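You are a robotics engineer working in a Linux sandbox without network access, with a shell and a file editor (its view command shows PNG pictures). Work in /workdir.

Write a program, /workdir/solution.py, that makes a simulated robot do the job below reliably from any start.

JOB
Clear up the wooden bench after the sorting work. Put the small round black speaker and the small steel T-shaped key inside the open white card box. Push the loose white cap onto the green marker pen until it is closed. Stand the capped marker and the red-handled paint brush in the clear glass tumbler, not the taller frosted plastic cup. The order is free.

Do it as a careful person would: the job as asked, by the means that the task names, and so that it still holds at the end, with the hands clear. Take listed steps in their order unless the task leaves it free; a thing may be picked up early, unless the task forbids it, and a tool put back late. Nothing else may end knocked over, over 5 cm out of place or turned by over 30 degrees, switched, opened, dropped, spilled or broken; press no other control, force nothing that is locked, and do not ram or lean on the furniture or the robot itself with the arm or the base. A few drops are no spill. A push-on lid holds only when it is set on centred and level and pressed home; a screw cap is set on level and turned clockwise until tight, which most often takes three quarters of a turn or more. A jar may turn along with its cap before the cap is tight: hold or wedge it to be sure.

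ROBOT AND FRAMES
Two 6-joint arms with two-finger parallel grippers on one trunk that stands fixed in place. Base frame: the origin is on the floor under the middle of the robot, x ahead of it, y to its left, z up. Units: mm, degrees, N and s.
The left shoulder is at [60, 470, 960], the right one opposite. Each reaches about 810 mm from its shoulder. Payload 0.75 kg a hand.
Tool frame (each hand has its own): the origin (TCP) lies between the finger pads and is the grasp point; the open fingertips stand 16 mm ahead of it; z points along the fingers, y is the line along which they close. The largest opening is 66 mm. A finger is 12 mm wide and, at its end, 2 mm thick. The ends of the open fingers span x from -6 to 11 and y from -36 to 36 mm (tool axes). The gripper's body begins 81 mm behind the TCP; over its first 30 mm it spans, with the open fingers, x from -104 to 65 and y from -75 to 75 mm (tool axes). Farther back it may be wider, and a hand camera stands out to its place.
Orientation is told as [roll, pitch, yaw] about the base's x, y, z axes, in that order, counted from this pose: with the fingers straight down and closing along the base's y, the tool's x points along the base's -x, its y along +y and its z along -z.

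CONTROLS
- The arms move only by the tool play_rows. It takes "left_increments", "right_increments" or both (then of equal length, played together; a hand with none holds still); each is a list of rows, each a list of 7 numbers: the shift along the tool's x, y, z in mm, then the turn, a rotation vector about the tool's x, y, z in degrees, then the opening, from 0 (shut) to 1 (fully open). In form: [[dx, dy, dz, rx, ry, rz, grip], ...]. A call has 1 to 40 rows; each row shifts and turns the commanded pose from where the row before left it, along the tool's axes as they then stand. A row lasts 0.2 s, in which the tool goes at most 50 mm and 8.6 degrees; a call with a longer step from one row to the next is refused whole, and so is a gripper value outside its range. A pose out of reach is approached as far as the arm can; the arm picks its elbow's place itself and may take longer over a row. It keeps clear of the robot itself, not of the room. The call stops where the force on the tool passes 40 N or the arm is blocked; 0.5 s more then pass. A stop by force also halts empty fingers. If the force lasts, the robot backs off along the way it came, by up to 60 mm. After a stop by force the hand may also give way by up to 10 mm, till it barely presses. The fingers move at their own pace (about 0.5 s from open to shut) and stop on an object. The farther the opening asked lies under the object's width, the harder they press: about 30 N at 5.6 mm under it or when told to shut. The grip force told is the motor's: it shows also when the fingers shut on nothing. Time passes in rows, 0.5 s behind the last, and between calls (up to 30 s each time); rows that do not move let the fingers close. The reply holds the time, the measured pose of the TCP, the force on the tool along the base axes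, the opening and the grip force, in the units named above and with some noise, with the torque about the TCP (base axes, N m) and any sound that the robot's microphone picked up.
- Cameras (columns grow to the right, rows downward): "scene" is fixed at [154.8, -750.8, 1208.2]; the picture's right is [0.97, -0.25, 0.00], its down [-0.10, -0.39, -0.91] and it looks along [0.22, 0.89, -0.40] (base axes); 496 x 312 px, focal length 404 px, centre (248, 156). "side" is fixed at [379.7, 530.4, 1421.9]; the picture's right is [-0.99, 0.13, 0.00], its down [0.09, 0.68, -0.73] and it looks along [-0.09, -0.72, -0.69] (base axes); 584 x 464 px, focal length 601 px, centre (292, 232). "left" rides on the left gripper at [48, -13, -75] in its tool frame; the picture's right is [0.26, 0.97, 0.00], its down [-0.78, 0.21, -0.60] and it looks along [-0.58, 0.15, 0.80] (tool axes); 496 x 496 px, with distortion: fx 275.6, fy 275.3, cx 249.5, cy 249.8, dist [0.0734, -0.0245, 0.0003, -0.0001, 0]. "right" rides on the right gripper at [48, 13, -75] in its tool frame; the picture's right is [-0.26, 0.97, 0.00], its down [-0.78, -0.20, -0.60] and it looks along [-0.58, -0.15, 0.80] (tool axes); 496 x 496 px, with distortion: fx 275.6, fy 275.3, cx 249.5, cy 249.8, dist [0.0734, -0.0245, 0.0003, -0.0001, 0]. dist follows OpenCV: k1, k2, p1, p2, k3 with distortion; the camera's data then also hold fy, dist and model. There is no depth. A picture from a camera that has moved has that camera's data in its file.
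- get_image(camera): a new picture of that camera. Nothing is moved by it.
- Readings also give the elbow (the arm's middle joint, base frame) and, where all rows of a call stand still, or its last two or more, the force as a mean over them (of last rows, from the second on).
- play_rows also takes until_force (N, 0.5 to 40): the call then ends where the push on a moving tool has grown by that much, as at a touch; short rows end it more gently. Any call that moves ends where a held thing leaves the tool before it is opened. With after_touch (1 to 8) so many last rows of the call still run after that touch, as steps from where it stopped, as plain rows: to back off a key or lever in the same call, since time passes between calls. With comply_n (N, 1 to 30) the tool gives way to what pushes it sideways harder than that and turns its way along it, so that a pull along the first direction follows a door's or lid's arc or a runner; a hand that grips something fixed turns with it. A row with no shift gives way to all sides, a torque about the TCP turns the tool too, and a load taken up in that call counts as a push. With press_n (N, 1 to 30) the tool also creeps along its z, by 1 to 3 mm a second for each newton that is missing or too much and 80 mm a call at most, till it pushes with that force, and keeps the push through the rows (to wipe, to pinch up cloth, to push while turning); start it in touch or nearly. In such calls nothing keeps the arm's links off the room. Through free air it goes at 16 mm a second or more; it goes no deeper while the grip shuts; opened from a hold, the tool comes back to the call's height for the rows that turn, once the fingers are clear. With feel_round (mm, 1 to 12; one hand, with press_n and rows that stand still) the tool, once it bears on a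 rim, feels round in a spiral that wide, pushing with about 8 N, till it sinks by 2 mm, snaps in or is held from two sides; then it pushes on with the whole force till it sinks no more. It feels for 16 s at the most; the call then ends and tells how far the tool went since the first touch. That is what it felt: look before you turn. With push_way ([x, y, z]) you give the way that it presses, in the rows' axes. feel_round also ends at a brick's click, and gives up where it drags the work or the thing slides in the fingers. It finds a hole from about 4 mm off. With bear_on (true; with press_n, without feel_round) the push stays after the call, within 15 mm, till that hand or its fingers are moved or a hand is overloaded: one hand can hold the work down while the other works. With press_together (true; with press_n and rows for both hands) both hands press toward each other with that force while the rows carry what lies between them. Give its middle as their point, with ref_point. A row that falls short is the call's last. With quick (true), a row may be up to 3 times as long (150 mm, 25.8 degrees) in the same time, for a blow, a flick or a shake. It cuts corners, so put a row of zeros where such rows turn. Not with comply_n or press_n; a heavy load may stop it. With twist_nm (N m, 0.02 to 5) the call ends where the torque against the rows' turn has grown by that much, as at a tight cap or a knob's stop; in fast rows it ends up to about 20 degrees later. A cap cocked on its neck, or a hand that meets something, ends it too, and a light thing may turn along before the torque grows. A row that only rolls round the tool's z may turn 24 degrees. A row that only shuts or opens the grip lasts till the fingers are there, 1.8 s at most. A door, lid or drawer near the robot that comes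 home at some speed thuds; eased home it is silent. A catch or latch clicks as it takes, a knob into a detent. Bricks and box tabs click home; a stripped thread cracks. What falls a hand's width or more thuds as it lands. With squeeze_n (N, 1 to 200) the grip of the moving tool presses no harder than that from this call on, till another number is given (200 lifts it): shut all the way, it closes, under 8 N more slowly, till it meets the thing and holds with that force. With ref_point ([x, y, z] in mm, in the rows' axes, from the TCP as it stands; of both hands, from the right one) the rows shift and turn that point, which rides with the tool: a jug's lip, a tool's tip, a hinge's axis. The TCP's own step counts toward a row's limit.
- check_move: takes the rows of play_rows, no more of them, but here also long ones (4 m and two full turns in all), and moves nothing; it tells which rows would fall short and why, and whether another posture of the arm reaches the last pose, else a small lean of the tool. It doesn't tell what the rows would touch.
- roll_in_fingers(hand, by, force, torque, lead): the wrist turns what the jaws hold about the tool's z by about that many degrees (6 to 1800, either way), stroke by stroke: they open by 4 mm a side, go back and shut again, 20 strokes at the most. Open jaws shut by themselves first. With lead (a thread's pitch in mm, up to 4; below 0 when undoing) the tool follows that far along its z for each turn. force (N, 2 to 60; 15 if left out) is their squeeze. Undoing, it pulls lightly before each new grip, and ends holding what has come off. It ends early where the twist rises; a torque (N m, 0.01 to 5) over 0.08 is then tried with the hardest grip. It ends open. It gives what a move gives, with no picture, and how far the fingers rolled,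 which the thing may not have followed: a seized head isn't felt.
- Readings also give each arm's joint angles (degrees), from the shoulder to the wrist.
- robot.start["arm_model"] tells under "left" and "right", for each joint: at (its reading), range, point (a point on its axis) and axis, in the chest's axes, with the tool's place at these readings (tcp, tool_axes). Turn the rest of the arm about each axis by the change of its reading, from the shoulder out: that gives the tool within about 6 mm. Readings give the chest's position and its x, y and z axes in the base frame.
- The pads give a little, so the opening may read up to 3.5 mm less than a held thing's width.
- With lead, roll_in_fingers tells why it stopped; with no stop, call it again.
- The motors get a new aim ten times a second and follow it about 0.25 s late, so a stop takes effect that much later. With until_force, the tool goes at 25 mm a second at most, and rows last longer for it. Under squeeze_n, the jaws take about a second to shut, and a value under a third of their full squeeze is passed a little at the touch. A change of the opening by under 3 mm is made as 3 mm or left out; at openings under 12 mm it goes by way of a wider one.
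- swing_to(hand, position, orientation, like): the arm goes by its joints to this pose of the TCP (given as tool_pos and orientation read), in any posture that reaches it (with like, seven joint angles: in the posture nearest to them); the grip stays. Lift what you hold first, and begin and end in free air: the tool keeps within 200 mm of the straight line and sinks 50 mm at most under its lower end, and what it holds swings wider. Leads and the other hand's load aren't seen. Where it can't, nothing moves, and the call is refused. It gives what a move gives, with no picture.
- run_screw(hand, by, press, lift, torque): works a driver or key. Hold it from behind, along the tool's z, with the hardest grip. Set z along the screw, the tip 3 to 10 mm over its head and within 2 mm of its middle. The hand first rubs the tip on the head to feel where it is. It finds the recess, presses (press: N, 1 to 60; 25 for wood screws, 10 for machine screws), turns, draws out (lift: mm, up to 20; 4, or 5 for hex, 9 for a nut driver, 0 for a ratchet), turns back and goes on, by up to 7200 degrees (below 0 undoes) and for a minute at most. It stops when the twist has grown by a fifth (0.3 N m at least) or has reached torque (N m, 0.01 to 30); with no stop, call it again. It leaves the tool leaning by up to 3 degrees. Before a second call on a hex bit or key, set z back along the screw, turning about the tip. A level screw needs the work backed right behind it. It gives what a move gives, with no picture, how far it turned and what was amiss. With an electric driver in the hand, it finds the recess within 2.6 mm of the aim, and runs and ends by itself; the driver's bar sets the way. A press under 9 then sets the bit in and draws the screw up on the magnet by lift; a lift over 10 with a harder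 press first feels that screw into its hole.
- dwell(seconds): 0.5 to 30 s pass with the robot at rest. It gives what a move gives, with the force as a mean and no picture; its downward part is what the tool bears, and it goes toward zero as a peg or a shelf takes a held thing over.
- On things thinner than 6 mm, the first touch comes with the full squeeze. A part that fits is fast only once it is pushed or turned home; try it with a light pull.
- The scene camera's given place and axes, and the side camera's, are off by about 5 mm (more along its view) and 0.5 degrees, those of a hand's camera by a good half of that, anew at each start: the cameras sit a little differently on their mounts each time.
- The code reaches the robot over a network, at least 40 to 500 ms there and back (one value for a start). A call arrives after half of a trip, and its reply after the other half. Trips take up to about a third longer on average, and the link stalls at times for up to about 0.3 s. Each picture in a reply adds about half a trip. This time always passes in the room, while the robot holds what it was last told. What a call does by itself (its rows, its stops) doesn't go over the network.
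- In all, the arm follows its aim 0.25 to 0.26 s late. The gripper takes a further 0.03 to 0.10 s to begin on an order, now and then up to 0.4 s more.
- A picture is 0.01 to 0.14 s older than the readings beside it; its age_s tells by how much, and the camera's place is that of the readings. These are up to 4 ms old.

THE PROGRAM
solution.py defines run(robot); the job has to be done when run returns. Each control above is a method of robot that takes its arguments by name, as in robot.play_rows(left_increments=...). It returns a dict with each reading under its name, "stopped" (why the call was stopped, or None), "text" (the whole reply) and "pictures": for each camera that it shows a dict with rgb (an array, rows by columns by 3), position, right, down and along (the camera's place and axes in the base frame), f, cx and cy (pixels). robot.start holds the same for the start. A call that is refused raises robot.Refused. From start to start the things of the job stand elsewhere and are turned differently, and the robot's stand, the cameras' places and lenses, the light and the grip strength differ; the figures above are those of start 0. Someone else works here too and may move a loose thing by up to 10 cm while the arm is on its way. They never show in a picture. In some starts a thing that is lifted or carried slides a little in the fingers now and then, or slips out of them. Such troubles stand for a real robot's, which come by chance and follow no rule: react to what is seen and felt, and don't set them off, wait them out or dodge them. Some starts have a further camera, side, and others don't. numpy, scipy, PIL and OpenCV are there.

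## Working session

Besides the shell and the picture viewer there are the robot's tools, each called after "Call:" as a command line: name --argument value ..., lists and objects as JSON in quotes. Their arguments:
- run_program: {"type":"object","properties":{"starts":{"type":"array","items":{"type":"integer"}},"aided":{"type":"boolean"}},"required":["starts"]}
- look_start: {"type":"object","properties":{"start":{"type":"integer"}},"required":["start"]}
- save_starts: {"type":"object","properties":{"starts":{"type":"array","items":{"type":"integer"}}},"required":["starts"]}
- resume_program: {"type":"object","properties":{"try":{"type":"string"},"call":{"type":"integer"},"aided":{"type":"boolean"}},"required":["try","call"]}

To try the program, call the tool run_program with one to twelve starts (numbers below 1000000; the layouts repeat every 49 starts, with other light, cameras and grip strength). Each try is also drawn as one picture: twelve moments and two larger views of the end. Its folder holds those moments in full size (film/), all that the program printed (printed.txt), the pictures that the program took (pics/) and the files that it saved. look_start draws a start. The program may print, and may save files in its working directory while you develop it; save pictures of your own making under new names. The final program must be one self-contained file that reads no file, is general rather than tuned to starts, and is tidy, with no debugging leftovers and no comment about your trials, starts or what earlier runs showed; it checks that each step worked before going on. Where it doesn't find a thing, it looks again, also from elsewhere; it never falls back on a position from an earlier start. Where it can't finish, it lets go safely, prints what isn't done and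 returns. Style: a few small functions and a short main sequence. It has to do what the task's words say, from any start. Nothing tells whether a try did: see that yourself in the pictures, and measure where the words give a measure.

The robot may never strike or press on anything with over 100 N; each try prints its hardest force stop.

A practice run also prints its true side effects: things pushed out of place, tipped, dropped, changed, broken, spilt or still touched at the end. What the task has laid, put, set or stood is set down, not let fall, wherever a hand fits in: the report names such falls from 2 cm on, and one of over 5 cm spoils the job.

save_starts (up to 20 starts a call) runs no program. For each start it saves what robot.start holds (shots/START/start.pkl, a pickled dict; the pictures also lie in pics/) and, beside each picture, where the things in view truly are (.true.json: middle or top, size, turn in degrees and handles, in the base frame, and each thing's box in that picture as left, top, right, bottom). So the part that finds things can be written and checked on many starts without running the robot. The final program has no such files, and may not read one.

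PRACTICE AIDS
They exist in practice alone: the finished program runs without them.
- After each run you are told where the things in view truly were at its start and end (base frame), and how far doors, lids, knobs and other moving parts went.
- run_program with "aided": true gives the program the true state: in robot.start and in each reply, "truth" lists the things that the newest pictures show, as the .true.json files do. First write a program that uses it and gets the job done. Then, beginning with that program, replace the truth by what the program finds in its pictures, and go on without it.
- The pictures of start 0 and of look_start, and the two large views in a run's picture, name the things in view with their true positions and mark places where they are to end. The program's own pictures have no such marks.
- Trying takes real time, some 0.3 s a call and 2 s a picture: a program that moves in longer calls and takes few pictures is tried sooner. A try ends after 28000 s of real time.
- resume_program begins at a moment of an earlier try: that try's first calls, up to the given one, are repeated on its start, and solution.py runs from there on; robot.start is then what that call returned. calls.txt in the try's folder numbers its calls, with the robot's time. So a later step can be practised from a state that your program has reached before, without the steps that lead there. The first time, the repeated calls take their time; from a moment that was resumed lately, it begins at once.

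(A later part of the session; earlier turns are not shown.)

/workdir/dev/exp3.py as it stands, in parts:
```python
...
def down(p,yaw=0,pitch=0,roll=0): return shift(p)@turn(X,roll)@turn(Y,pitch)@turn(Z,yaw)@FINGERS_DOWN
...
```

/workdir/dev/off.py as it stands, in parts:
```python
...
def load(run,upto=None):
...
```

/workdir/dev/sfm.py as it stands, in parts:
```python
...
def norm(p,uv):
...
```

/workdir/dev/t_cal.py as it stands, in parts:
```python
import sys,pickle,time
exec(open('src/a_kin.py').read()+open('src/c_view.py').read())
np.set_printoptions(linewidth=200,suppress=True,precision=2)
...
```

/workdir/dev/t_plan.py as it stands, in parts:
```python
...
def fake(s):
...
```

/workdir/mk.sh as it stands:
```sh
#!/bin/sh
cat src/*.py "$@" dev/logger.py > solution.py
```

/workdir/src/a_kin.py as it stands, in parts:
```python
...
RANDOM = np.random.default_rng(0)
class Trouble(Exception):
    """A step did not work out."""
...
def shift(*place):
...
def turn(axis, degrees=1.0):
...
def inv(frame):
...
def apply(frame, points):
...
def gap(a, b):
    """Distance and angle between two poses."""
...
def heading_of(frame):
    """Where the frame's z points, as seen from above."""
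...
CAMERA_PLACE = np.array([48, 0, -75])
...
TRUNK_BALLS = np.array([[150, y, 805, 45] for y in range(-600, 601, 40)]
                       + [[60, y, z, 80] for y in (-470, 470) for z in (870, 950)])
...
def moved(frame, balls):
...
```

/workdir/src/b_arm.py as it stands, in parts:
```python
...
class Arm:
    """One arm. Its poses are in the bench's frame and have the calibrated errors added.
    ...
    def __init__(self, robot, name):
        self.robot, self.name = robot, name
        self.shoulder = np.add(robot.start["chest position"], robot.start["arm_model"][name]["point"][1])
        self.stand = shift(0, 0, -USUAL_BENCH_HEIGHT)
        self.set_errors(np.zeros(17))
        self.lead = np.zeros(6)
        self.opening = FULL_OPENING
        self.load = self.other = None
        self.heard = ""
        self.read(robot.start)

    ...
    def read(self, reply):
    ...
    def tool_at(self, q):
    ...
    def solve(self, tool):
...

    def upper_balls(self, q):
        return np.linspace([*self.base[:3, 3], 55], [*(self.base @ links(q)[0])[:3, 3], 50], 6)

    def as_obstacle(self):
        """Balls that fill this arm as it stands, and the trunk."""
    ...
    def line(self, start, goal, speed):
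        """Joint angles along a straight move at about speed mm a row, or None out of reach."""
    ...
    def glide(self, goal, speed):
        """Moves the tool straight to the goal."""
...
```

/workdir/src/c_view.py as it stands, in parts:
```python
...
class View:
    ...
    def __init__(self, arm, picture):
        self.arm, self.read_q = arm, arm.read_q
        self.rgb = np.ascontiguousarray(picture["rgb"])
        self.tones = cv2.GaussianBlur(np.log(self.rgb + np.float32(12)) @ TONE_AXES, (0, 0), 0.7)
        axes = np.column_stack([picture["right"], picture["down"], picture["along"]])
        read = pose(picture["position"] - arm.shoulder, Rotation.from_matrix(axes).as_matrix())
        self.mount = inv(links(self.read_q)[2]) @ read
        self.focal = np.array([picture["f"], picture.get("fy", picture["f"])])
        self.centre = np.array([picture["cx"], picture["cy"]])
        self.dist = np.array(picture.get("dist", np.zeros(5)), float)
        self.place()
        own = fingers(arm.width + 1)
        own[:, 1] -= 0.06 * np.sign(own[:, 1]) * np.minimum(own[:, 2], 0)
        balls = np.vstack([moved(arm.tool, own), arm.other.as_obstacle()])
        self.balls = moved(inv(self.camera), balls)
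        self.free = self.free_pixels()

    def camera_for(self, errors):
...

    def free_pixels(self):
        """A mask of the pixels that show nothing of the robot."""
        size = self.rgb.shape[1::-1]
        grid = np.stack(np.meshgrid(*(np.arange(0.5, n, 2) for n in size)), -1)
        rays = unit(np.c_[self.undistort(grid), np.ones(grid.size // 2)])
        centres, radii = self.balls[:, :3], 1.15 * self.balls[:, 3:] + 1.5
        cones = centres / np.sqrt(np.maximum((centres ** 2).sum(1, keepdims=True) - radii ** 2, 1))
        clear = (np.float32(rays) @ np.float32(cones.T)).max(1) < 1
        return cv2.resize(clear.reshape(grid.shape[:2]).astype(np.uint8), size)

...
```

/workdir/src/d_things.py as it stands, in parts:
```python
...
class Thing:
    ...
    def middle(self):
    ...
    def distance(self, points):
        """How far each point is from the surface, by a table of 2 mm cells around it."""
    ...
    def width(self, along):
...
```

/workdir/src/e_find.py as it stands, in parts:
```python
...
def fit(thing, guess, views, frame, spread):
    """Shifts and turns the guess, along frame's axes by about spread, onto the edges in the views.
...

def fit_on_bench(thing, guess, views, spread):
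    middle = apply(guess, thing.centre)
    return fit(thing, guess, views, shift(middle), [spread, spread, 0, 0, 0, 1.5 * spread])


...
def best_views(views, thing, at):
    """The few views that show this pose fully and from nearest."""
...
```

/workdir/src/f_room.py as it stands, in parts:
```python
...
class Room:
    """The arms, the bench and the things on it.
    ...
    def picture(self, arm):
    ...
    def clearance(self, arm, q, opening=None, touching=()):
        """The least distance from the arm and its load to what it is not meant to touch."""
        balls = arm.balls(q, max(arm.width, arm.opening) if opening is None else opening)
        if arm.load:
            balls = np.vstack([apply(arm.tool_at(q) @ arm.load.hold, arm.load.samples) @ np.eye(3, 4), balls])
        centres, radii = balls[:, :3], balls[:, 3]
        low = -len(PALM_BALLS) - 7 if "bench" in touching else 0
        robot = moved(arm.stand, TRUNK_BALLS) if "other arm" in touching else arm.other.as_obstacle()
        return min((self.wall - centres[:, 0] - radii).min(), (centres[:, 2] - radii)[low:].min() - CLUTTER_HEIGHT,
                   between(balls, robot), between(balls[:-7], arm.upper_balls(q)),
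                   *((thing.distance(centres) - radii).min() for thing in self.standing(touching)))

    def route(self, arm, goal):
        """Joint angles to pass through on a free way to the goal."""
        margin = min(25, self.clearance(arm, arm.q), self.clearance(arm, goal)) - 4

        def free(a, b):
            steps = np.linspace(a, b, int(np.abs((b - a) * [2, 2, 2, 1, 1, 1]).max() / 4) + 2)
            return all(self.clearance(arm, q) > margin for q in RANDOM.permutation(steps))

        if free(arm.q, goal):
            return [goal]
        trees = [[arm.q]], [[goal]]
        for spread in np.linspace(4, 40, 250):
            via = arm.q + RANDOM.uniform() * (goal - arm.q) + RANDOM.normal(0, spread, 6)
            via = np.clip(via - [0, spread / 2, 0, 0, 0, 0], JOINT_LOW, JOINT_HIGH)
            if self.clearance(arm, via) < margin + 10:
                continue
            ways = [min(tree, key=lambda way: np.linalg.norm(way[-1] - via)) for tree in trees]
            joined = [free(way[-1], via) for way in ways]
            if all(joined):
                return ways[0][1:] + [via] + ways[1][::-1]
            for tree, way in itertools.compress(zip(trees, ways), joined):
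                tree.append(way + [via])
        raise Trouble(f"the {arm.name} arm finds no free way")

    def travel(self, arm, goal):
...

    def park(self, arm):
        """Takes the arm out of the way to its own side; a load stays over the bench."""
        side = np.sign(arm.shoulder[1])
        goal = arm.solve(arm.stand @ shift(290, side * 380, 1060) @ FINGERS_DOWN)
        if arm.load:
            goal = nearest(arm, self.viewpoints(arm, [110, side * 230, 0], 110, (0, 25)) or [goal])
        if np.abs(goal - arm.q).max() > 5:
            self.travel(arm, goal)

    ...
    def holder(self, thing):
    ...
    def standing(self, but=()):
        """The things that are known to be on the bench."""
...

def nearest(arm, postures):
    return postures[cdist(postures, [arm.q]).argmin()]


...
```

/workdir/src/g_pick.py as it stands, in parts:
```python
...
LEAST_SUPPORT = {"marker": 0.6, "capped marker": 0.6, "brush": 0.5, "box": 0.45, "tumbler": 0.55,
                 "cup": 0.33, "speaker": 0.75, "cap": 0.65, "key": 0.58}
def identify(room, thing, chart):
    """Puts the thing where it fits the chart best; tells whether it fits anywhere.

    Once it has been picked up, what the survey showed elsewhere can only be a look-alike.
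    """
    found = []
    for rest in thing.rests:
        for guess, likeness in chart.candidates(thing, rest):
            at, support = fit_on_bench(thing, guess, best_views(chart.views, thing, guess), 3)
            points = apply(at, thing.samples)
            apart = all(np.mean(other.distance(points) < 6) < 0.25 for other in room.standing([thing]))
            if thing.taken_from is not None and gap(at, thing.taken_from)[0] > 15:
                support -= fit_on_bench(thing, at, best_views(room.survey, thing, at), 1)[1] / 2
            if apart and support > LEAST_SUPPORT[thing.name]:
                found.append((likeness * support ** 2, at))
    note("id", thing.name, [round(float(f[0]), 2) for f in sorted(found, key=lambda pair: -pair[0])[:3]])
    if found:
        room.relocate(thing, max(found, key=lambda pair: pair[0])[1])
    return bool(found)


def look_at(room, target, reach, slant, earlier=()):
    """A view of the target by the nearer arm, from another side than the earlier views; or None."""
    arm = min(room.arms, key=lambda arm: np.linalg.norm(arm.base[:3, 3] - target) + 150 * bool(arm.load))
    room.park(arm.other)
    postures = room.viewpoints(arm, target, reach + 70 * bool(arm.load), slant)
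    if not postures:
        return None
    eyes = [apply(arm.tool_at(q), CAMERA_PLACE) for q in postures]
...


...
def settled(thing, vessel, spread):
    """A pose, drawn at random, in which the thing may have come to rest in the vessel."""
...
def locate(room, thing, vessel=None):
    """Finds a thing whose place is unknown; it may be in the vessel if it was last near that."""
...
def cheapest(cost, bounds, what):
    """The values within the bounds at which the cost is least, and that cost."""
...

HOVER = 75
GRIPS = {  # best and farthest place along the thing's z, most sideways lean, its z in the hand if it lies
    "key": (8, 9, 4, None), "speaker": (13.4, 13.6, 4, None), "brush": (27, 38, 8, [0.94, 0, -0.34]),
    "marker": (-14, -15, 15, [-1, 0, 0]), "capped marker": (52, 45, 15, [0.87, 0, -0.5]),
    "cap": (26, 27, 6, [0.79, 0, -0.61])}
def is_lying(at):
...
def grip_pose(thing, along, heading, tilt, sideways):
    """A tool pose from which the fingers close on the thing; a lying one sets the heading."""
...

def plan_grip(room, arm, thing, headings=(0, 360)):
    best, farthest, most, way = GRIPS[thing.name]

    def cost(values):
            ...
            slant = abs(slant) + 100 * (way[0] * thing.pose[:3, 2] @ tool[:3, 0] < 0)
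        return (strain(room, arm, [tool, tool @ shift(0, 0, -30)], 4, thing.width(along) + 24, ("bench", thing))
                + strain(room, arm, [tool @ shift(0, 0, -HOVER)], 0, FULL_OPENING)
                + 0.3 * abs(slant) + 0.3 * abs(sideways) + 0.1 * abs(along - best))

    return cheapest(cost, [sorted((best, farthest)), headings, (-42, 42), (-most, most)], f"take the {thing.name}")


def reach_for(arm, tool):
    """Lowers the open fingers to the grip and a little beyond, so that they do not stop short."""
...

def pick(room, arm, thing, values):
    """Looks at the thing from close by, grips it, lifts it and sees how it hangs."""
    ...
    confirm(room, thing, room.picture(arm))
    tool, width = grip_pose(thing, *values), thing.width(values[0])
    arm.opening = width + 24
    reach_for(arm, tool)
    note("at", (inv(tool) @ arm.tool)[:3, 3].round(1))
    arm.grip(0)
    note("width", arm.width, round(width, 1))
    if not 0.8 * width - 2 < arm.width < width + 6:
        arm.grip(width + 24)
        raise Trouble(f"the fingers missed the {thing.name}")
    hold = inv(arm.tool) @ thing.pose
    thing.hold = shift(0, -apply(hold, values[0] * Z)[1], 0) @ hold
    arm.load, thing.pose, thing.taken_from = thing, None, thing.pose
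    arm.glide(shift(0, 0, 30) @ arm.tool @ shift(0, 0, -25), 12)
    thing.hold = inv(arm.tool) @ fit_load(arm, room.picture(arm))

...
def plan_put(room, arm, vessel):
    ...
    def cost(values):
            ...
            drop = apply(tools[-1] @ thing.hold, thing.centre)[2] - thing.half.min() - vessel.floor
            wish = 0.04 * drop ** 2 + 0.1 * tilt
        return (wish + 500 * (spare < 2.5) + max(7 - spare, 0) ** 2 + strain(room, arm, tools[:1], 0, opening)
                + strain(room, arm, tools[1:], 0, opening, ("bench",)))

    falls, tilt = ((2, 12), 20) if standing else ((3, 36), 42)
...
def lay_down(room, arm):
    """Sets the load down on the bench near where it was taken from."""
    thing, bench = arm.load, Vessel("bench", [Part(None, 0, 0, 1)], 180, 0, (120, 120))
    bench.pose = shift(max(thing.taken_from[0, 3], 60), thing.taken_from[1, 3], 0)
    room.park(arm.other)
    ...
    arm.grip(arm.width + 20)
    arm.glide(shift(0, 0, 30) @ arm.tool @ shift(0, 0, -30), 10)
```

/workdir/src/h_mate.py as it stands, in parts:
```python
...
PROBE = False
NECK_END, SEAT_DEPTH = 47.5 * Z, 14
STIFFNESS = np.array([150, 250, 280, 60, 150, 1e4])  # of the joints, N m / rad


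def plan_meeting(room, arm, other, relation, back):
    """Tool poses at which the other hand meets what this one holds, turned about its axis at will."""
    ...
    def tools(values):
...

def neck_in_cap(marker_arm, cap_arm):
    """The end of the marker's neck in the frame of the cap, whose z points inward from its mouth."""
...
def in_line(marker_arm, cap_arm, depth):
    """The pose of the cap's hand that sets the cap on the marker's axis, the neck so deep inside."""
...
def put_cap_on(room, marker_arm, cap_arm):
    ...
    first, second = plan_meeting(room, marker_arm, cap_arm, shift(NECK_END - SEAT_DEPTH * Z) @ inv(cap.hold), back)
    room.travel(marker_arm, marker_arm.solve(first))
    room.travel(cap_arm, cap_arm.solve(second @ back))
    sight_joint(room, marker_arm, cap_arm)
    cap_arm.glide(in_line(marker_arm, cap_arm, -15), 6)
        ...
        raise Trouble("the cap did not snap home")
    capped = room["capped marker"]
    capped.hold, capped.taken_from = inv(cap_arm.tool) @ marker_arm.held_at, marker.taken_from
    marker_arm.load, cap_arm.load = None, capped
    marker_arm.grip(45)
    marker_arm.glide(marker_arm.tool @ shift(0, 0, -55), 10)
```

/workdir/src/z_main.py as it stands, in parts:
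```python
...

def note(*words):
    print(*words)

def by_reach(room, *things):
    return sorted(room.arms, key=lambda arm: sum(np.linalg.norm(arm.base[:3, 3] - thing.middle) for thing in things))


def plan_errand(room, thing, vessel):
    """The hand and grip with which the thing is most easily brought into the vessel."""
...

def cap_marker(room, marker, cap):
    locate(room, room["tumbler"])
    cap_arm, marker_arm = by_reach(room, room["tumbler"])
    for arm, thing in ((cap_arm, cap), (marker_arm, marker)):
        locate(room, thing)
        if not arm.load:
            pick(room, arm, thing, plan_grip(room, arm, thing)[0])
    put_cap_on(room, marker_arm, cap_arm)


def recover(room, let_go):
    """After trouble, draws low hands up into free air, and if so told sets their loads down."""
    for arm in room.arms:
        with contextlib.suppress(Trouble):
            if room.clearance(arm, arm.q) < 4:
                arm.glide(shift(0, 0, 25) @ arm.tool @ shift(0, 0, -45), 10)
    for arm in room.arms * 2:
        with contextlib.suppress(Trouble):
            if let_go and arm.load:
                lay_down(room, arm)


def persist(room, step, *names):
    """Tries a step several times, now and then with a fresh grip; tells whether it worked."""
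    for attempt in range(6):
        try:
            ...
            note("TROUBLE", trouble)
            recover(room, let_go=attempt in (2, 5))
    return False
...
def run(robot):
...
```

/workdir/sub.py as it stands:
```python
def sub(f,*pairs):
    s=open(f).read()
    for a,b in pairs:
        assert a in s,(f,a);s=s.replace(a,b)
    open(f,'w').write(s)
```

```bash
cd /workdir && export OMP_NUM_THREADS=1 && cat > /tmp/l.py <<'E'
import sys;sys.argv=sys.argv[:1]
__name__='x';exec(open('dev/t_plan.py').read())
for s in range(49):
    room=fake(s)
    print(s,*['%s(%d,%d)'%(a.name[0].upper(),*a.base[:2,3]) for a in room.arms],*['%s(%d,%d)'%(t.name[:2],*t.middle[:2]) for t in room.things if t.pose is not None and t.name!='cup'])
E
python /tmp/l.py
```

```text
0 L(-278,470) R(-278,-469) ma(7,-75) br(79,62) bo(193,-96) tu(162,80) sp(93,-87) ca(7,52) ke(51,-242)
1 L(-278,470) R(-278,-470) ma(7,-25) br(45,275) bo(185,15) tu(162,130) sp(165,-99) ca(7,102) ke(87,-173)
2 L(-328,470) R(-328,-469) ma(7,-25) br(87,170) bo(224,-65) tu(162,130) sp(37,-202) ca(7,102) ke(88,-84)
3 L(-278,470) R(-278,-470) ma(7,-25) br(59,92) bo(244,-36) tu(162,130) sp(97,-130) ca(7,102) ke(74,-51)
4 L(-328,470) R(-328,-470) ma(7,25) br(65,293) bo(138,23) tu(162,180) sp(39,-86) ca(7,152) ke(128,-75)
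5 L(-277,470) R(-277,-470) ma(7,-75) br(71,104) bo(166,-86) tu(162,80) sp(28,-185) ca(7,52) ke(57,-251)
6 L(-278,470) R(-278,-470) ma(7,-25) br(72,209) bo(255,-70) tu(162,130) sp(63,-54) ca(7,102) ke(49,-188)
7 L(-278,469) R(-278,-470) ma(7,-25) br(71,129) bo(229,-98) tu(162,130) sp(48,-196) ca(7,102) ke(117,-44)
8 L(-277,469) R(-277,-470) ma(7,-25) br(56,254) bo(215,-44) tu(162,130) sp(97,-37) ca(7,102) ke(61,-154)
9 L(-277,469) R(-277,-470) ma(7,-25) br(69,97) bo(246,-73) tu(162,130) sp(47,-139) ca(7,102) ke(87,-207)
10 L(-328,469) R(-328,-470) ma(7,-25) br(87,170) bo(195,-50) tu(162,130) sp(33,-119) ca(7,102) ke(121,-200)
11 L(-278,469) R(-278,-470) ma(7,-25) br(87,170) bo(178,-56) tu(162,130) sp(61,-113) ca(7,102) ke(36,-208)
12 L(-277,470) R(-277,-469) ma(7,-125) br(87,69) bo(244,-173) tu(162,30) sp(103,-213) ca(7,2) ke(121,-127)
13 L(-278,469) R(-278,-470) ma(7,-25) br(87,170) bo(244,-36) tu(162,130) sp(82,-72) ca(7,102) ke(43,-146)
14 L(-278,469) R(-278,-470) ma(7,-25) br(65,202) bo(227,-41) tu(162,130) sp(75,-40) ca(7,102) ke(101,-114)
15 L(-277,469) R(-277,-470) ma(7,-25) br(87,170) bo(234,2) tu(162,130) sp(30,-161) ca(7,102) ke(103,-131)
16 L(-278,470) R(-278,-470) ma(7,-25) br(23,226) bo(245,-62) tu(106,59) sp(57,-134) ca(7,102) ke(78,-66)
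17 L(-278,470) R(-278,-470) ma(7,-25) br(87,170) bo(129,25) tu(162,130) sp(100,-131) ca(7,102) ke(178,-121)
18 L(-678,374) R(-13,-289) ma(7,-24) br(19,210) bo(232,-36) tu(161,130) sp(96,-83) ca(7,102) ke(126,-161)
19 L(-278,470) R(-278,-470) ma(7,-25) br(35,252) bo(211,-44) tu(146,114) sp(20,-152) ca(7,102) ke(103,-88)
20 L(-328,469) R(-328,-470) ma(7,25) br(87,220) bo(117,13) tu(162,180) sp(25,-138) ca(7,152) ke(105,-105)
21 L(-278,470) R(-278,-470) ma(7,-125) br(87,69) bo(266,-145) tu(162,30) sp(83,-194) ca(7,2) ke(107,-293)
22 L(-278,470) R(-278,-470) ma(7,-25) br(49,142) bo(148,-14) tu(162,130) sp(23,-197) ca(7,102) ke(95,-138)
23 L(-277,469) R(-277,-470) ma(7,-25) br(75,61) bo(218,-54) tu(162,130) sp(46,-137) ca(7,102) ke(119,-89)
24 L(-278,470) R(-278,-470) ma(7,-25) br(78,222) bo(214,-69) tu(94,44) sp(112,-172) ca(7,102) ke(85,-62)
25 L(-277,469) R(-277,-470) ma(7,-25) br(43,276) bo(223,-78) tu(96,118) sp(71,-204) ca(7,102) ke(87,-70)
26 L(-278,470) R(-278,-469) ma(7,-25) br(87,169) bo(228,-50) tu(162,130) sp(63,-192) ca(7,102) ke(121,-134)
27 L(-278,469) R(-278,-470) ma(7,-25) br(67,223) bo(141,-55) tu(135,74) sp(20,-189) ca(7,102) ke(110,-185)
28 L(-277,470) R(-277,-470) ma(7,-25) br(57,184) bo(105,-30) tu(162,130) sp(52,-140) ca(7,102) ke(114,-180)
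29 L(-278,470) R(-278,-469) ma(7,-75) br(50,126) bo(261,-89) tu(162,80) sp(30,-258) ca(7,52) ke(63,-99)
30 L(-277,470) R(-277,-470) ma(7,-25) br(49,195) bo(152,-28) tu(162,130) sp(21,-189) ca(7,102) ke(114,-132)
31 L(-278,470) R(-278,-469) ma(7,-25) br(15,256) bo(236,-44) tu(144,101) sp(50,-190) ca(7,102) ke(124,-200)
32 L(-328,470) R(-328,-469) ma(7,-75) br(58,212) bo(227,-72) tu(162,80) sp(102,-205) ca(7,52) ke(92,-127)
33 L(-277,469) R(-277,-470) ma(7,-25) br(46,293) bo(249,-63) tu(162,130) sp(37,-214) ca(7,102) ke(68,-86)
34 L(-278,470) R(-278,-470) ma(7,-25) br(74,170) bo(211,-48) tu(162,130) sp(24,-202) ca(7,102) ke(82,-117)
35 L(-278,470) R(-278,-470) ma(7,-75) br(60,113) bo(150,-102) tu(150,63) sp(57,-235) ca(7,52) ke(122,-235)
36 L(-278,470) R(-278,-470) ma(7,-75) br(87,119) bo(162,-114) tu(162,80) sp(41,-171) ca(7,52) ke(109,-245)
37 L(-278,469) R(-278,-470) ma(7,-25) br(87,169) bo(191,-56) tu(162,130) sp(105,-209) ca(7,102) ke(68,-65)
38 L(-278,469) R(-278,-470) ma(7,-25) br(87,170) bo(232,-11) tu(162,130) sp(35,-213) ca(7,102) ke(97,-35)
39 L(-327,470) R(-327,-470) ma(7,-25) br(31,251) bo(126,-19) tu(162,130) sp(67,-129) ca(7,102) ke(107,-209)
40 L(-278,470) R(-278,-470) ma(7,-25) br(39,209) bo(122,-43) tu(162,130) sp(32,-129) ca(7,102) ke(88,-210)
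41 L(-278,470) R(-278,-470) ma(7,-25) br(64,233) bo(217,-12) tu(162,130) sp(57,-107) ca(7,102) ke(123,-158)
42 L(-277,470) R(-277,-469) ma(7,-125) br(87,70) bo(222,-156) tu(162,30) sp(98,-181) ca(7,2) ke(49,-308)
43 L(-277,470) R(-277,-469) ma(7,-25) br(87,170) bo(186,-64) tu(162,130) sp(52,-188) ca(7,102) ke(65,-44)
44 L(-277,469) R(-277,-470) ma(7,-25) br(55,213) bo(97,-13) tu(162,130) sp(75,-204) ca(7,102) ke(159,-120)
45 L(-327,470) R(-327,-470) ma(7,-75) br(35,191) bo(99,-76) tu(162,80) sp(20,-249) ca(7,52) ke(98,-223)
46 L(-328,470) R(-328,-470) ma(7,-25) br(29,212) bo(188,-13) tu(132,137) sp(68,-195) ca(7,102) ke(71,-58)
47 L(-278,469) R(-278,-470) ma(7,-75) br(63,117) bo(214,-75) tu(162,80) sp(85,-176) ca(7,52) ke(86,-97)
48 L(-278,470) R(-278,-470) ma(7,-25) br(76,127) bo(234,-63) tu(162,130) sp(27,-137) ca(7,102) ke(116,-122)
```

```bash
cd /workdir && cat > /tmp/e.py <<'E'
from sub import sub
sub('src/f_room.py',
('''        """Joint angles to pass through on a free way to the goal."""
        margin = min(25, self.clearance(arm, arm.q), self.clearance(arm, goal)) - 4

        def free(a, b):
            steps = np.linspace(a, b, int(np.abs((b - a) * [2, 2, 2, 1, 1, 1]).max() / 4) + 2)
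            return all(self.clearance(arm, q) > margin for q in RANDOM.permutation(steps))
''','''        """Joint angles to pass through on a free way to the goal; it is tight only near its ends."""
        ends = [(arm.tool_at(q), self.clearance(arm, q) - 4) for q in (arm.q, goal)]

        def spare(q):
            tool = arm.tool_at(q)
            return self.clearance(arm, q) - min(20, *(least + 0.15 * sum(gap(tool, end)) for end, least in ends))

        def free(a, b):
            steps = np.linspace(a, b, int(np.abs((b - a) * [2, 2, 2, 1, 1, 1]).max() / 4) + 2)
            return all(spare(q) > 0 for q in RANDOM.permutation(steps))
'''),
('''        for spread in np.linspace(4, 40, 250):
''','''        for spread in np.resize(np.geomspace(3, 40, 100), 600):
'''),
('''            if self.clearance(arm, via) < margin + 10:
''','''            if spare(via) < 8:
'''),
('''    def park(self, arm):''','''    def rise(self, arm):
        """Lifts the hand by a little, slanting away from what stands near."""
        def room_on_way(goal):
            path = arm.line(arm.tool, goal, 12)
            return sum(min(self.clearance(arm, q, touching=["bench"]), 20) for q in path) if path else -np.inf

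        arm.glide(max((shift(x, y, 55) @ arm.tool for x in (0, -20, 20) for y in (0, -20, 20)), key=room_on_way), 12)

    def park(self, arm):'''))
sub('src/c_view.py',
('''        self.free = self.free_pixels()
''','''        if arm.load:
            balls = np.vstack([balls, moved(arm.held_at, np.c_[arm.load.samples, np.full(len(arm.load.samples), 6)])])
        self.free = self.free_pixels(moved(inv(self.camera), balls))
'''),
('''    def free_pixels(self):
        """A mask of the pixels that show nothing of the robot."""''','''    def free_pixels(self, balls):
        """A mask of the pixels that show none of these balls."""'''),
('''centres, radii = self.balls[:, :3], 1.15 * self.balls[:, 3:] + 1.5''','''centres, radii = balls[:, :3], 1.15 * balls[:, 3:] + 1.5'''))
sub('src/e_find.py',
('''def fit_on_bench(thing, guess, views, spread):
    middle = apply(guess, thing.centre)
    return fit(thing, guess, views, shift(middle), [spread, spread, 0, 0, 0, 1.5 * spread])
''','''def fit_on_bench(thing, guess, views, spread, tipping=0):
    middle = apply(guess, thing.centre)
    return fit(thing, guess, views, shift(middle), [spread, spread, tipping, tipping, tipping, 1.5 * spread])
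'''))
sub('src/g_pick.py',
('''            at, support = fit_on_bench(thing, guess, best_views(chart.views, thing, guess), 3)
''','''            views = best_views(chart.views, thing, guess)
            at, support = fit_on_bench(thing, guess, views, 3)
            if thing.taken_from is not None and support < LEAST_SUPPORT[thing.name]:
                at, support = fit_on_bench(thing, shift(0, 0, 5) @ at, views, 3, tipping=4)
'''),
('''    Once it has been picked up, what the survey showed elsewhere can only be a look-alike.
''','''    Once it has been picked up, it may lie across something else, and what the survey showed
    elsewhere can only be a look-alike.
'''),
('+ 150 * bool(arm.load))','+ 300 * bool(arm.load))'),
('''    arm.glide(shift(0, 0, 30) @ arm.tool @ shift(0, 0, -25), 12)
''','''    arm.failures = 0
    room.rise(arm)
'''),
('''    arm.glide(shift(0, 0, 30) @ arm.tool @ shift(0, 0, -30), 10)
''','''    room.rise(arm)
'''),
('''            wish = 0.04 * drop ** 2 + 0.1 * tilt
''','''            wish = 0.04 * drop ** 2 + 0.1 * tilt
        if vessel.name == "bench":
            wish += 0.1 * sum(gap(tools[-1] @ thing.hold, thing.taken_from))
'''),
('''    bench.pose = shift(max(thing.taken_from[0, 3], 60), thing.taken_from[1, 3], 0)''','''    bench.pose = shift(max(thing.taken_from[0, 3], 50), thing.taken_from[1, 3], 0)'''),
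('''    return cheapest(cost, [sorted((best, farthest)), headings, (-42, 42), (-most, most)], f"take the {thing.name}")''',
'''    tilt = 42 if is_lying(thing.pose) or thing.name == "speaker" else 65
    return cheapest(cost, [sorted((best, farthest)), headings, (-tilt, tilt), (-most, most)], f"take the {thing.name}")'''))
sub('src/b_arm.py',('''        self.heard = ""
        self.read''','''        self.heard, self.failures = "", 0
        self.read'''))
sub('src/h_mate.py',
('''    capped = room["capped marker"]
    capped.hold, capped.taken_from = inv(cap_arm.tool) @ marker_arm.held_at, marker.taken_from
    marker_arm.load, cap_arm.load = None, capped
    marker_arm.grip(45)
    marker_arm.glide(marker_arm.tool @ shift(0, 0, -55), 10)
''','''    capped, (keeper, helper) = room["capped marker"], by_reach(room, room["tumbler"])
    capped.hold, capped.taken_from = inv(keeper.tool) @ marker_arm.held_at, marker.taken_from
    keeper.load, keeper.failures, helper.load = capped, 0, None
    helper.grip(45)
    helper.glide(helper.tool @ shift(0, 0, -55), 10)
'''))
sub('src/z_main.py',
('''def by_reach(room, *things):
    return sorted(room.arms, key=lambda arm: sum(np.linalg.norm(arm.base[:3, 3] - thing.middle) for thing in things))


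''',''),
('''    locate(room, room["tumbler"])
    cap_arm, marker_arm = by_reach(room, room["tumbler"])
    for arm, thing in ((cap_arm, cap), (marker_arm, marker)):
        locate(room, thing)
        if not arm.load:
            pick(room, arm, thing, plan_grip(room, arm, thing)[0])
    put_cap_on(room, marker_arm, cap_arm)
''','''    for thing in (room["tumbler"], marker, cap):
        locate(room, thing)
    for arm, thing, values in share_out(room, cap, marker):
        pick(room, arm, thing, values)
    put_cap_on(room, room.holder(marker), room.holder(cap))
'''),
('''def cap_marker(''','''def share_out(room, *things):
    """A hand and a grip for each of two things; the first goes to the hand nearer the tumbler if it can."""
    for arms in itertools.permutations(by_reach(room, room["tumbler"])):
        with contextlib.suppress(Trouble):
            if all(arm.load in (None, thing) for arm, thing in zip(arms, things)):
                return [(arm, thing, plan_grip(room, arm, thing)[0]) for arm, thing in zip(arms, things) if not arm.load]
    raise Trouble(f"the hands cannot take both the {things[0].name} and the {things[1].name}")


def cap_marker('''),
('''def recover(room, let_go):
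    """After trouble, draws low hands up into free air, and if so told sets their loads down."""
    for arm in room.arms:
        with contextlib.suppress(Trouble):
            if room.clearance(arm, arm.q) < 4:
                arm.glide(shift(0, 0, 25) @ arm.tool @ shift(0, 0, -45), 10)
    for arm in room.arms * 2:
        with contextlib.suppress(Trouble):
            if let_go and arm.load:
                lay_down(room, arm)
''','''def recover(room, give_up):
    """After trouble, draws low hands up into free air, and sets down what keeps failing in this grip."""
    for arm in room.arms:
        arm.failures += 1
        with contextlib.suppress(Trouble):
            if room.clearance(arm, arm.q) < 0:
                room.rise(arm)
    for arm in room.arms * 2:
        with contextlib.suppress(Trouble):
            if arm.load and (give_up or arm.failures >= 3):
                lay_down(room, arm)
'''),
('''    """Tries a step several times, now and then with a fresh grip; tells whether it worked."""
    for attempt in range(6):''','''    """Tries a step several times; tells whether it worked."""
    for attempt in range(ATTEMPTS):'''),
('recover(room, let_go=attempt in (2, 5))','recover(room, give_up=attempt == ATTEMPTS - 1)'),
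('''def note(*words):''','''ATTEMPTS = 9


def note(*words):'''))
sub('src/f_room.py',('''def nearest(arm, postures):''','''def by_reach(room, *things):
    return sorted(room.arms, key=lambda arm: sum(np.linalg.norm(arm.base[:3, 3] - thing.middle) for thing in things))


def nearest(arm, postures):'''))
E
python /tmp/e.py
cat > dev/t_dry.py <<'E'
# kinematic dry run of the whole job: perfect tracking, no vision
import sys
ARGS=sys.argv[1:];__name__='x';exec(open('dev/t_plan.py').read())
def note(*w):
    if w[0]=='TROUBLE' or os.environ.get('V'): print('  ',*w,flush=True)
ROOM=[None];WORST={}
def follow(self,path,other_path=None):
    room=ROOM[0]
    for arm,way in((self,path),(self.other,other_path)):
        if way:
            who=sys._getframe(1).f_code.co_name
            if who=='glide': who=sys._getframe(2).f_code.co_name
            if who in('travel','rise','put','reach_for'):
                c=min(room.clearance(arm,q,touching=('bench',)+(() if who!='reach_for' else (TARGET[0],))) for q in way[::2])
                WORST[who]=min(WORST.get(who,99),round(c))
            arm.read_q=np.array(way[-1]);arm.width=arm.opening if arm.opening else arm.width
    STAT['rows']+=len(path)
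Arm.follow=follow
TARGET=[None];STAT={'rows':0}
def grip(self,o):
    self.opening=o;self.width=o or TARGET[0].width(GRIPS[TARGET[0].name][0])
Arm.grip=grip
Room.picture=lambda s,a:type('V',(),dict(eye=apply(a.tool,CAMERA_PLACE)))
def confirm(room,thing,view): TARGET[0]=thing
def is_there(*a): return True
def fit_load(arm,view): return arm.held_at
def sight_joint(*a): pass
def enter(m,c): c.glide(in_line(m,c,14),6);return True
def press_home(*a): return True
def look_inside(room,th,ve):
    vs=[look_at(room,ve.middle,130,(15,40) if ve.name=='tumbler' else (0,25))]
    if ve.name=='tumbler' and vs[0]: vs.append(look_at(room,ve.middle,130,(15,40),vs))
    if None in vs: print('   no view',th.name)
    th.pose=settled(th,ve,1)
def search(room,th):
    look_at(room,th.last_pose[:3,3]*[1,1,0],230,(0,25));at=th.last_pose
    th.pose=shift(*apply(at,th.centre)[:2],0)@(turn(Z,heading_of(at)+90)@th.rests[-1] if is_lying(at) else th.rests[0])
def take_stock(room): pass
for s in map(int,ARGS):
    room=ROOM[0]=fake(s);t0=time.time();WORST.clear();STAT['rows']=0
    _Room=Room;Room=lambda r:room
    for t in room.things:
        if t.pose is None and t.name!='capped marker': print('   missing',t.name)
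    run(None);Room=_Room
    print(s,WORST,STAT,round(time.time()-t0),flush=True)
E
export OMP_NUM_THREADS=1; (V=1 timeout 550 python dev/t_dry.py 18 > /tmp/a.txt 2>&1 &  timeout 550 python dev/t_dry.py 17 13 0 > /tmp/b.txt 2>&1; wait); cat /tmp/a.txt /tmp/b.txt
```

```text
   take the key [  8. 305.  19.   4.] 7.0
   put the key in the box [  3. -14.  -0. 184.   1.  -7.] 6.3
   at [-0. -0.  2.]
   width 5.2 5.2
   put the key in the box [  4. -18.  -0. 181.   4.  -6.] 7.4
   put [-0. -0. -0.]
   put [ 0. -0. -0.]
   put [ 0. -0. -0.]
   take the speaker [ 13. 332.   0.  -1.] 1.8
   put the speaker in the box [ 10.  -2.  -2. 262.   2.  -1.] 7.3
   at [ 0. -0.  2.]
   width 40.0 40.0
   put the speaker in the box [ 10.  -3.  -5. 269.  -0.  -1.] 7.4
   put [-0. -0. -0.]
   put [-0. -0.  0.]
   put [ 0. -0.  0.]
   take the cap [26. 47.  0. -0.] 0.0
   TROUBLE the hands cannot take both the cap and the marker
   take the cap [26. 84.  0.  0.] 0.1
   TROUBLE the hands cannot take both the cap and the marker
   take the cap [26. 90.  0. -0.] 0.1
   TROUBLE the hands cannot take both the cap and the marker
   take the cap [26. 39. -0. -0.] 0.1
   TROUBLE the hands cannot take both the cap and the marker
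   take the cap [27. 25. -0.  0.] 0.1
   TROUBLE the hands cannot take both the cap and the marker
   take the cap [26. 57.  0. -0.] 0.0
   TROUBLE the hands cannot take both the cap and the marker
   take the cap [27. 98.  0.  0.] 0.1
   TROUBLE the hands cannot take both the cap and the marker
   take the cap [26. 97.  0.  0.] 0.1
   TROUBLE the hands cannot take both the cap and the marker
   take the cap [26. 94. -0. -0.] 0.1
   TROUBLE the hands cannot take both the cap and the marker
   take the brush [ 27. 271.  13.  -8.] 14.6
   put the brush in the tumbler [  5.   9.  11. 151. -20.   8.] 20.7
   take the brush [ 28. 177.   7.   0.] 34.1
   put the brush in the tumbler [  2.   7.  18. 158.  -9.   2.] 2.6
   at [0. 0. 2.]
   width 31.4 31.4
   put the brush in the tumbler [  6.   9.  11. 154. -20.   8.] 20.9
   put [-0. -0. -0.]
   put [-0.  0.  0.]
   put [0. 0. 0.]
Not done: cap on the marker
Not done: marker in the tumbler
18 {'travel': 7, 'reach_for': 10, 'rise': 13, 'put': -29} {'rows': 510} 85
17 {'travel': 17, 'reach_for': 12, 'rise': 13, 'put': -26} {'rows': 867} 61
13 {'travel': 23, 'reach_for': 16, 'rise': 17, 'put': -32} {'rows': 845} 77
0 {'travel': 21, 'reach_for': 8, 'rise': 11, 'put': -24} {'rows': 821} 46
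```

```bash
cd /workdir && cat > /tmp/e.py <<'E'
from sub import sub
import re
s=open('src/z_main.py').read()
a=s.index('def share_out');b=s.index('def recover')
s=s[:a]+'''def fetch_marker(room, arm, marker):
    """Gets the marker into this hand, by way of the other one if it lies out of reach."""
    if not room.holder(marker):
        try:
            taker, values = arm, plan_grip(room, arm, marker)[0]
        except Trouble:
            if arm.other.load:
                raise
            taker, values = arm.other, plan_grip(room, arm.other, marker, offset=HANDS_APART)[0]
        pick(room, taker, marker, values)
    if not arm.load:
        hand_over(room, arm.other, arm)


def cap_marker(room, marker, cap):
    for thing in (room["tumbler"], marker, cap):
        locate(room, thing)
    cap_arm, marker_arm = by_reach(room, room["tumbler"])
    fetch_marker(room, marker_arm, marker)
    if not cap_arm.load:
        pick(room, cap_arm, cap, plan_grip(room, cap_arm, cap)[0])
    put_cap_on(room, marker_arm, cap_arm)


'''+s[b:]
open('src/z_main.py','w').write(s)
sub('src/g_pick.py',
('''    tilt = 42 if is_lying(thing.pose) or thing.name == "speaker" else 65
    return cheapest(cost, [sorted((best, farthest)), headings, (-tilt, tilt), (-most, most)], f"take the {thing.name}")''',
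'''    places = np.sort([best, farthest]) + offset
    return cheapest(cost, [places, headings, (-42, 42), (-most, most)], f"take the {thing.name}")'''),
('def plan_grip(room, arm, thing, headings=(0, 360)):','def plan_grip(room, arm, thing, headings=(0, 360), offset=0):'),
('abs(along - best))','abs(along - offset - best))'),
('''    tool, width = grip_pose(thing, *values), thing.width(values[0])
    arm.opening = width + 24
    reach_for(arm, tool)
    note("at", (inv(tool) @ arm.tool)[:3, 3].round(1))
    arm.grip(0)
    note("width", arm.width, round(width, 1))
    if not 0.8 * width - 2 < arm.width < width + 6:
        arm.grip(width + 24)
        raise Trouble(f"the fingers missed the {thing.name}")
    hold = inv(arm.tool) @ thing.pose
    thing.hold = shift(0, -apply(hold, values[0] * Z)[1], 0) @ hold
    arm.load, thing.pose, thing.taken_from = thing, None, thing.pose
    arm.failures = 0
''','''    arm.opening = thing.width(values[0]) + PLAY
    reach_for(arm, grip_pose(thing, *values))
    note("at", (inv(grip_pose(thing, *values)) @ arm.tool)[:3, 3].round(1))
    close_on(arm, thing, thing.pose, values[0])
    thing.pose, thing.taken_from = None, thing.pose
'''),
('''def pick(room, arm, thing, values):''','''def close_on(arm, thing, at, along):
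    """Shuts the fingers at that place along the thing; they must stop at about its width."""
    width = thing.width(along)
    arm.grip(0)
    note("width", arm.width, round(width, 1))
    if not 0.8 * width - 2 < arm.width < width + 6:
        arm.grip(width + PLAY)
        raise Trouble(f"the fingers missed the {thing.name}")
    hold = inv(arm.tool) @ at
    thing.hold = shift(0, -apply(hold, along * Z)[1], 0) @ hold
    arm.load, arm.failures = thing, 0


def pick(room, arm, thing, values):'''),
('HOVER = 75\n','HOVER, PLAY = 75, 24  # how far back a hand waits, and how much wider than the thing it opens\n'),
('thing.width(along) + 24','thing.width(along) + PLAY'))
sub('src/h_mate.py',
('''    capped, (keeper, helper) = room["capped marker"], by_reach(room, room["tumbler"])
    capped.hold, capped.taken_from = inv(keeper.tool) @ marker_arm.held_at, marker.taken_from
    keeper.load, keeper.failures, helper.load = capped, 0, None
    helper.grip(45)
    helper.glide(helper.tool @ shift(0, 0, -55), 10)
''','''    capped = room["capped marker"]
    capped.hold, capped.taken_from = inv(cap_arm.tool) @ marker_arm.held_at, marker.taken_from
    cap_arm.load, cap_arm.failures = capped, 0
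    let_go(marker_arm)
'''),
('''def neck_in_cap(''','''def let_go(arm):
    """Leaves the load to the other hand."""
    arm.load = None
    arm.grip(45)
    arm.glide(arm.tool @ STAND_OFF, 10)


def hand_over(room, giver, taker):
    """Passes the marker from one hand to the other in the air."""
    marker, along = giver.load, GRIPS["marker"][0]
    relation = inv(shift(0, 0, 4) @ turn(Y, -90) @ shift(0, 0, -along))
    first, second = plan_meeting(room, giver, taker, relation, STAND_OFF)
    room.travel(giver, giver.solve(first))
    taker.opening = marker.width(along) + PLAY
    room.travel(taker, taker.solve(second @ STAND_OFF))
    at = fit_load(giver, room.picture(giver))
    try:
        reach_for(taker, at @ inv(first @ marker.hold) @ second)
        close_on(taker, marker, at, along)
    except Trouble:
        let_go(taker)
        raise
    let_go(giver)
    marker.hold = inv(taker.tool) @ fit_load(taker, room.picture(taker))


def neck_in_cap('''),
('''NECK_END, SEAT_DEPTH = 47.5 * Z, 14
''','''NECK_END, SEAT_DEPTH = 47.5 * Z, 14
HANDS_APART, STAND_OFF = 36, shift(0, 0, -55)
'''))
E
python /tmp/e.py; export OMP_NUM_THREADS=1; (V=1 timeout 550 python dev/t_dry.py 18 > /tmp/a.txt 2>&1 &  timeout 550 python dev/t_dry.py 2 21 > /tmp/b.txt 2>&1; wait); grep -v "put \[" /tmp/a.txt; cat /tmp/b.txt
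```

```text
   take the key [  8. 305.  19.   4.] 7.0
   put the key in the box [  3. -14.  -0. 184.   1.  -7.] 6.3
   at [-0. -0.  2.]
   width 5.2 5.2
   put the key in the box [  4. -18.  -0. 181.   4.  -6.] 7.4
   take the speaker [ 13. 332.   0.  -1.] 1.8
   put the speaker in the box [ 10.  -2.  -2. 262.   2.  -1.] 7.3
   at [ 0. -0.  2.]
   width 40.0 40.0
   put the speaker in the box [ 10.  -3.  -5. 269.  -0.  -1.] 7.4
   take the marker [ 22. 101.   1.   0.] 1.1
   at [-0. -0.  2.]
   width 17.0 17.0
   bring the hands together [ -36.  223.  188.   26.   22. -168.  116.] 36.8
   width 17.0 17.0
   take the cap [26. 54. -0. -0.] 0.0
   at [-0. -0.  2.]
   width 17.0 17.0
   bring the hands together [-30. 294. 130. -63.  38. -41.  64.] 18.8
   put the capped marker in the tumbler [  2.  11. -10.  44.   6.   6.] 5.1
   take the brush [ 27. 268.  13.  -8.] 14.6
   put the brush in the tumbler [  4.  -4.  13. 206. -17. -13.] 24.1
   take the brush [ 30. 136.   7.   0.] 34.3
   put the brush in the tumbler [  4. -12. -11. 167.   7.  -7.] 10.5
   at [-0.  0.  2.]
   width 31.4 31.4
   put the brush in the tumbler [ 10.   8.  14. 157. -17.   9.] 24.1
18 {'travel': 5, 'reach_for': 10, 'rise': 13, 'put': -25} {'rows': 988} 58
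2 {'travel': -10, 'reach_for': 12, 'rise': 13, 'put': -28} {'rows': 790} 59
21 {'travel': -42, 'reach_for': 11, 'rise': 12, 'put': -30} {'rows': 885} 60
```

```bash
cd /workdir && python - <<'E'
from sub import sub
sub('dev/t_dry.py',("                WORST[who]=min","""                if who=='travel' and c<3:
                    cs=[round(room.clearance(arm,q,touching=('bench',))) for q in way];q=way[int(np.argmin(cs))];B=arm.balls(q,arm.width)
                    print('   tight',arm.name,sys._getframe(2).f_code.co_name,sys._getframe(3).f_code.co_name,cs,{t.name:round((t.distance(B[:,:3])-B[:,3]).min()) for t in room.standing()},arm.tool[:3,3].round(),arm.tool[:3,2].round(1))
                WORST[who]=min"""))
E
export OMP_NUM_THREADS=1; (timeout 550 python dev/t_dry.py 2 > /tmp/a.txt 2>&1 &  timeout 550 python dev/t_dry.py 21 > /tmp/b.txt 2>&1; wait); cat /tmp/a.txt /tmp/b.txt
```

```text
   tight right put_cap_on cap_marker [92, 92, 92, 94, 98, 102, 106, 109, 105, 103, 101, 100, 99, 97, 97, 97, 96, 93, 90, 86, 71, 52, 37, 28, 26, 25, 25, 23, 21, 19, 17, 17, 9, -6, -10, -9] {'brush': 119, 'box': 63, 'tumbler': 101, 'cup': 123, 'speaker': 125, 'key': 112} [ 105. -238.  110.] [ 0.   0.1 -1. ]
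   tight left put_cap_on cap_marker [-9, -8, -8, -8, -8, -7, -5, -3, -1, 2, 7, 14, 21, 24, 24, 21, 22, 25, 31, 39, 48, 56, 64, 67, 65, 63, 63] {'brush': 111, 'box': 180, 'tumbler': 97, 'cup': 160, 'speaker': 239, 'key': 229} [-14.  81.  80.] [ 0.  0. -1.]
2 {'travel': -10, 'reach_for': 12, 'rise': 13, 'put': -28} {'rows': 790} 59
   tight right put_cap_on cap_marker [73, 55, 45, 51, 64, 72, 75, 84, 99, 117, 135, 144, 136, 133, 133, 133, 134, 116, 93, 71, 54, 43, 38, 36, 36, 37, 41, 48, 54, 59, 66, 73, 89, 96, 112, 136, 163, 189, 191, 191, 191, 191, 191, 191, 191, 191, 191, 191, 191, 191, 179, 151, 120, 90, 61, 34, 14, 10, 1, -6, -10, -6, 2, 7, 9, 10, 8, 4, -3, -13, -16, -22, -27, -28, -34, -31, -34, -40, -42, -46, -49, -49, -48, -48] {'brush': 111, 'box': 169, 'tumbler': 64, 'cup': 129, 'speaker': 222, 'key': 236} [ 108. -231.  110.] [ 0.  0. -1.]
   tight left put_cap_on cap_marker [-48, -46, -44, -40, -38, -39, -41, -43, -43, -41, -39, -41, -40, -37, -32, -26, -20, -16, -14, -12, -11, -9, -7, -5, -3, -1, 0, 0, 5, 15, 21, 21, 21, 21, 21, 21, 21, 22, 23, 23, 24, 26, 27, 29, 31, 31, 32, 33, 35, 37, 39, 41, 44, 46, 49, 52, 55, 58, 61, 64, 67, 70, 72, 74, 75, 76, 77, 77] {'brush': 110, 'box': 208, 'tumbler': 98, 'cup': 161, 'speaker': 260, 'key': 276} [-14. -19.  80.] [-0. -0. -1.]
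21 {'travel': -49, 'reach_for': 13, 'rise': 13, 'put': -26} {'rows': 837} 60
```

```bash
cd /workdir && cat > /tmp/e.py <<'E'
from sub import sub
sub('src/b_arm.py',('''    def upper_balls(self, q):''','''    def load_balls(self, q, radius=0):
        points = apply(self.tool_at(q) @ self.load.hold, self.load.samples) if self.load else np.zeros((0, 3))
        return np.c_[points, np.full(len(points), radius)]

    def upper_balls(self, q):'''))
sub('src/c_view.py',('''        if arm.load:
            balls = np.vstack([balls, moved(arm.held_at, np.c_[arm.load.samples, np.full(len(arm.load.samples), 6)])])
        self.free = self.free_pixels(moved(inv(self.camera), balls))
''','''        self.free = self.free_pixels(moved(inv(self.camera), np.vstack([balls, arm.load_balls(arm.q, 6)])))
'''))
sub('src/f_room.py',('''        if arm.load:
            balls = np.vstack([apply(arm.tool_at(q) @ arm.load.hold, arm.load.samples) @ np.eye(3, 4), balls])
''','''        balls, other = np.vstack([arm.load_balls(q), balls]), arm.other
'''),
('''        robot = moved(arm.stand, TRUNK_BALLS) if "other arm" in touching else arm.other.as_obstacle()
''','''        robot = (moved(arm.stand, TRUNK_BALLS) if "other arm" in touching
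                 else np.vstack([other.as_obstacle(), other.load_balls(other.q)]))
'''),
('''        ends = [(arm.tool_at(q), self.clearance(arm, q) - 4) for q in (arm.q, goal)]
''','''        ends = (arm.tool, self.clearance(arm, arm.q) - 4), (arm.tool_at(goal), max(self.clearance(arm, goal), 0) - 4)
'''))
sub('src/h_mate.py',('''def let_go(arm):''','''def bring_together(room, arm, first, second):
    """Takes this hand to the first pose, and then the other hand to the second."""
    room.park(arm.other)
    room.travel(arm, arm.solve(first))
    room.travel(arm.other, arm.other.solve(second))


def let_go(arm):'''),
('''    room.travel(giver, giver.solve(first))
    taker.opening = marker.width(along) + PLAY
    room.travel(taker, taker.solve(second @ STAND_OFF))
''','''    taker.opening = marker.width(along) + PLAY
    bring_together(room, giver, first, second @ STAND_OFF)
'''),
('''    room.travel(marker_arm, marker_arm.solve(first))
    room.travel(cap_arm, cap_arm.solve(second @ back))
''','''    bring_together(room, cap_arm, second @ back, first)
'''))
E
python /tmp/e.py; export OMP_NUM_THREADS=1; (timeout 570 python dev/t_dry.py 2 18 4 12 16 29 33 > /tmp/a.txt 2>&1 &  timeout 570 python dev/t_dry.py 21 42 44 45 46 32 20 > /tmp/b.txt 2>&1; wait); cat /tmp/a.txt /tmp/b.txt
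```

```text
2 {'travel': 22, 'reach_for': 13, 'rise': 14, 'put': -24} {'rows': 776} 62
18 {'travel': 9, 'reach_for': 10, 'rise': 13, 'put': -36} {'rows': 993} 62
4 {'travel': 15, 'reach_for': -2, 'rise': 12, 'put': -40} {'rows': 787} 78
12 {'travel': 9, 'reach_for': 11, 'rise': 12, 'put': -30} {'rows': 836} 48
   tight right park hover_over [3, 7, 14, 24, 29, 33, 46, 60, 76, 93, 110, 126, 143, 162, 180, 188, 188, 186, 181, 176, 172, 168, 165, 162, 160, 158, 157, 156, 155, 154, 154] {'brush': 207, 'box': 210, 'tumbler': 130, 'cup': 258, 'speaker': 277, 'key': 268} [-37. -57. 127.] [ 0.9  0.1 -0.4]
16 {'travel': 3, 'reach_for': 14, 'rise': 17, 'put': -32} {'rows': 777} 71
29 {'travel': 15, 'reach_for': 12, 'rise': 20, 'put': -34} {'rows': 722} 79
33 {'travel': 9, 'reach_for': 17, 'rise': 32, 'put': -32} {'rows': 828} 68
21 {'travel': 11, 'reach_for': 11, 'rise': 12, 'put': -32} {'rows': 786} 64
42 {'travel': 13, 'reach_for': 12, 'rise': 12, 'put': -26} {'rows': 844} 48
44 {'travel': 19, 'reach_for': 3, 'rise': 17, 'put': -34} {'rows': 704} 47
45 {'travel': 21, 'reach_for': 6, 'rise': 21, 'put': -34} {'rows': 808} 47
46 {'travel': 21, 'reach_for': 4, 'rise': 21, 'put': -32} {'rows': 790} 69
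32 {'travel': 26, 'reach_for': 24, 'rise': 35, 'put': -32} {'rows': 829} 59
   missing cup
20 {'travel': 23, 'reach_for': 4, 'rise': 13, 'put': -28} {'rows': 961} 60
```

```bash
cd /workdir && ./mk.sh
```

```text
(no output)
```

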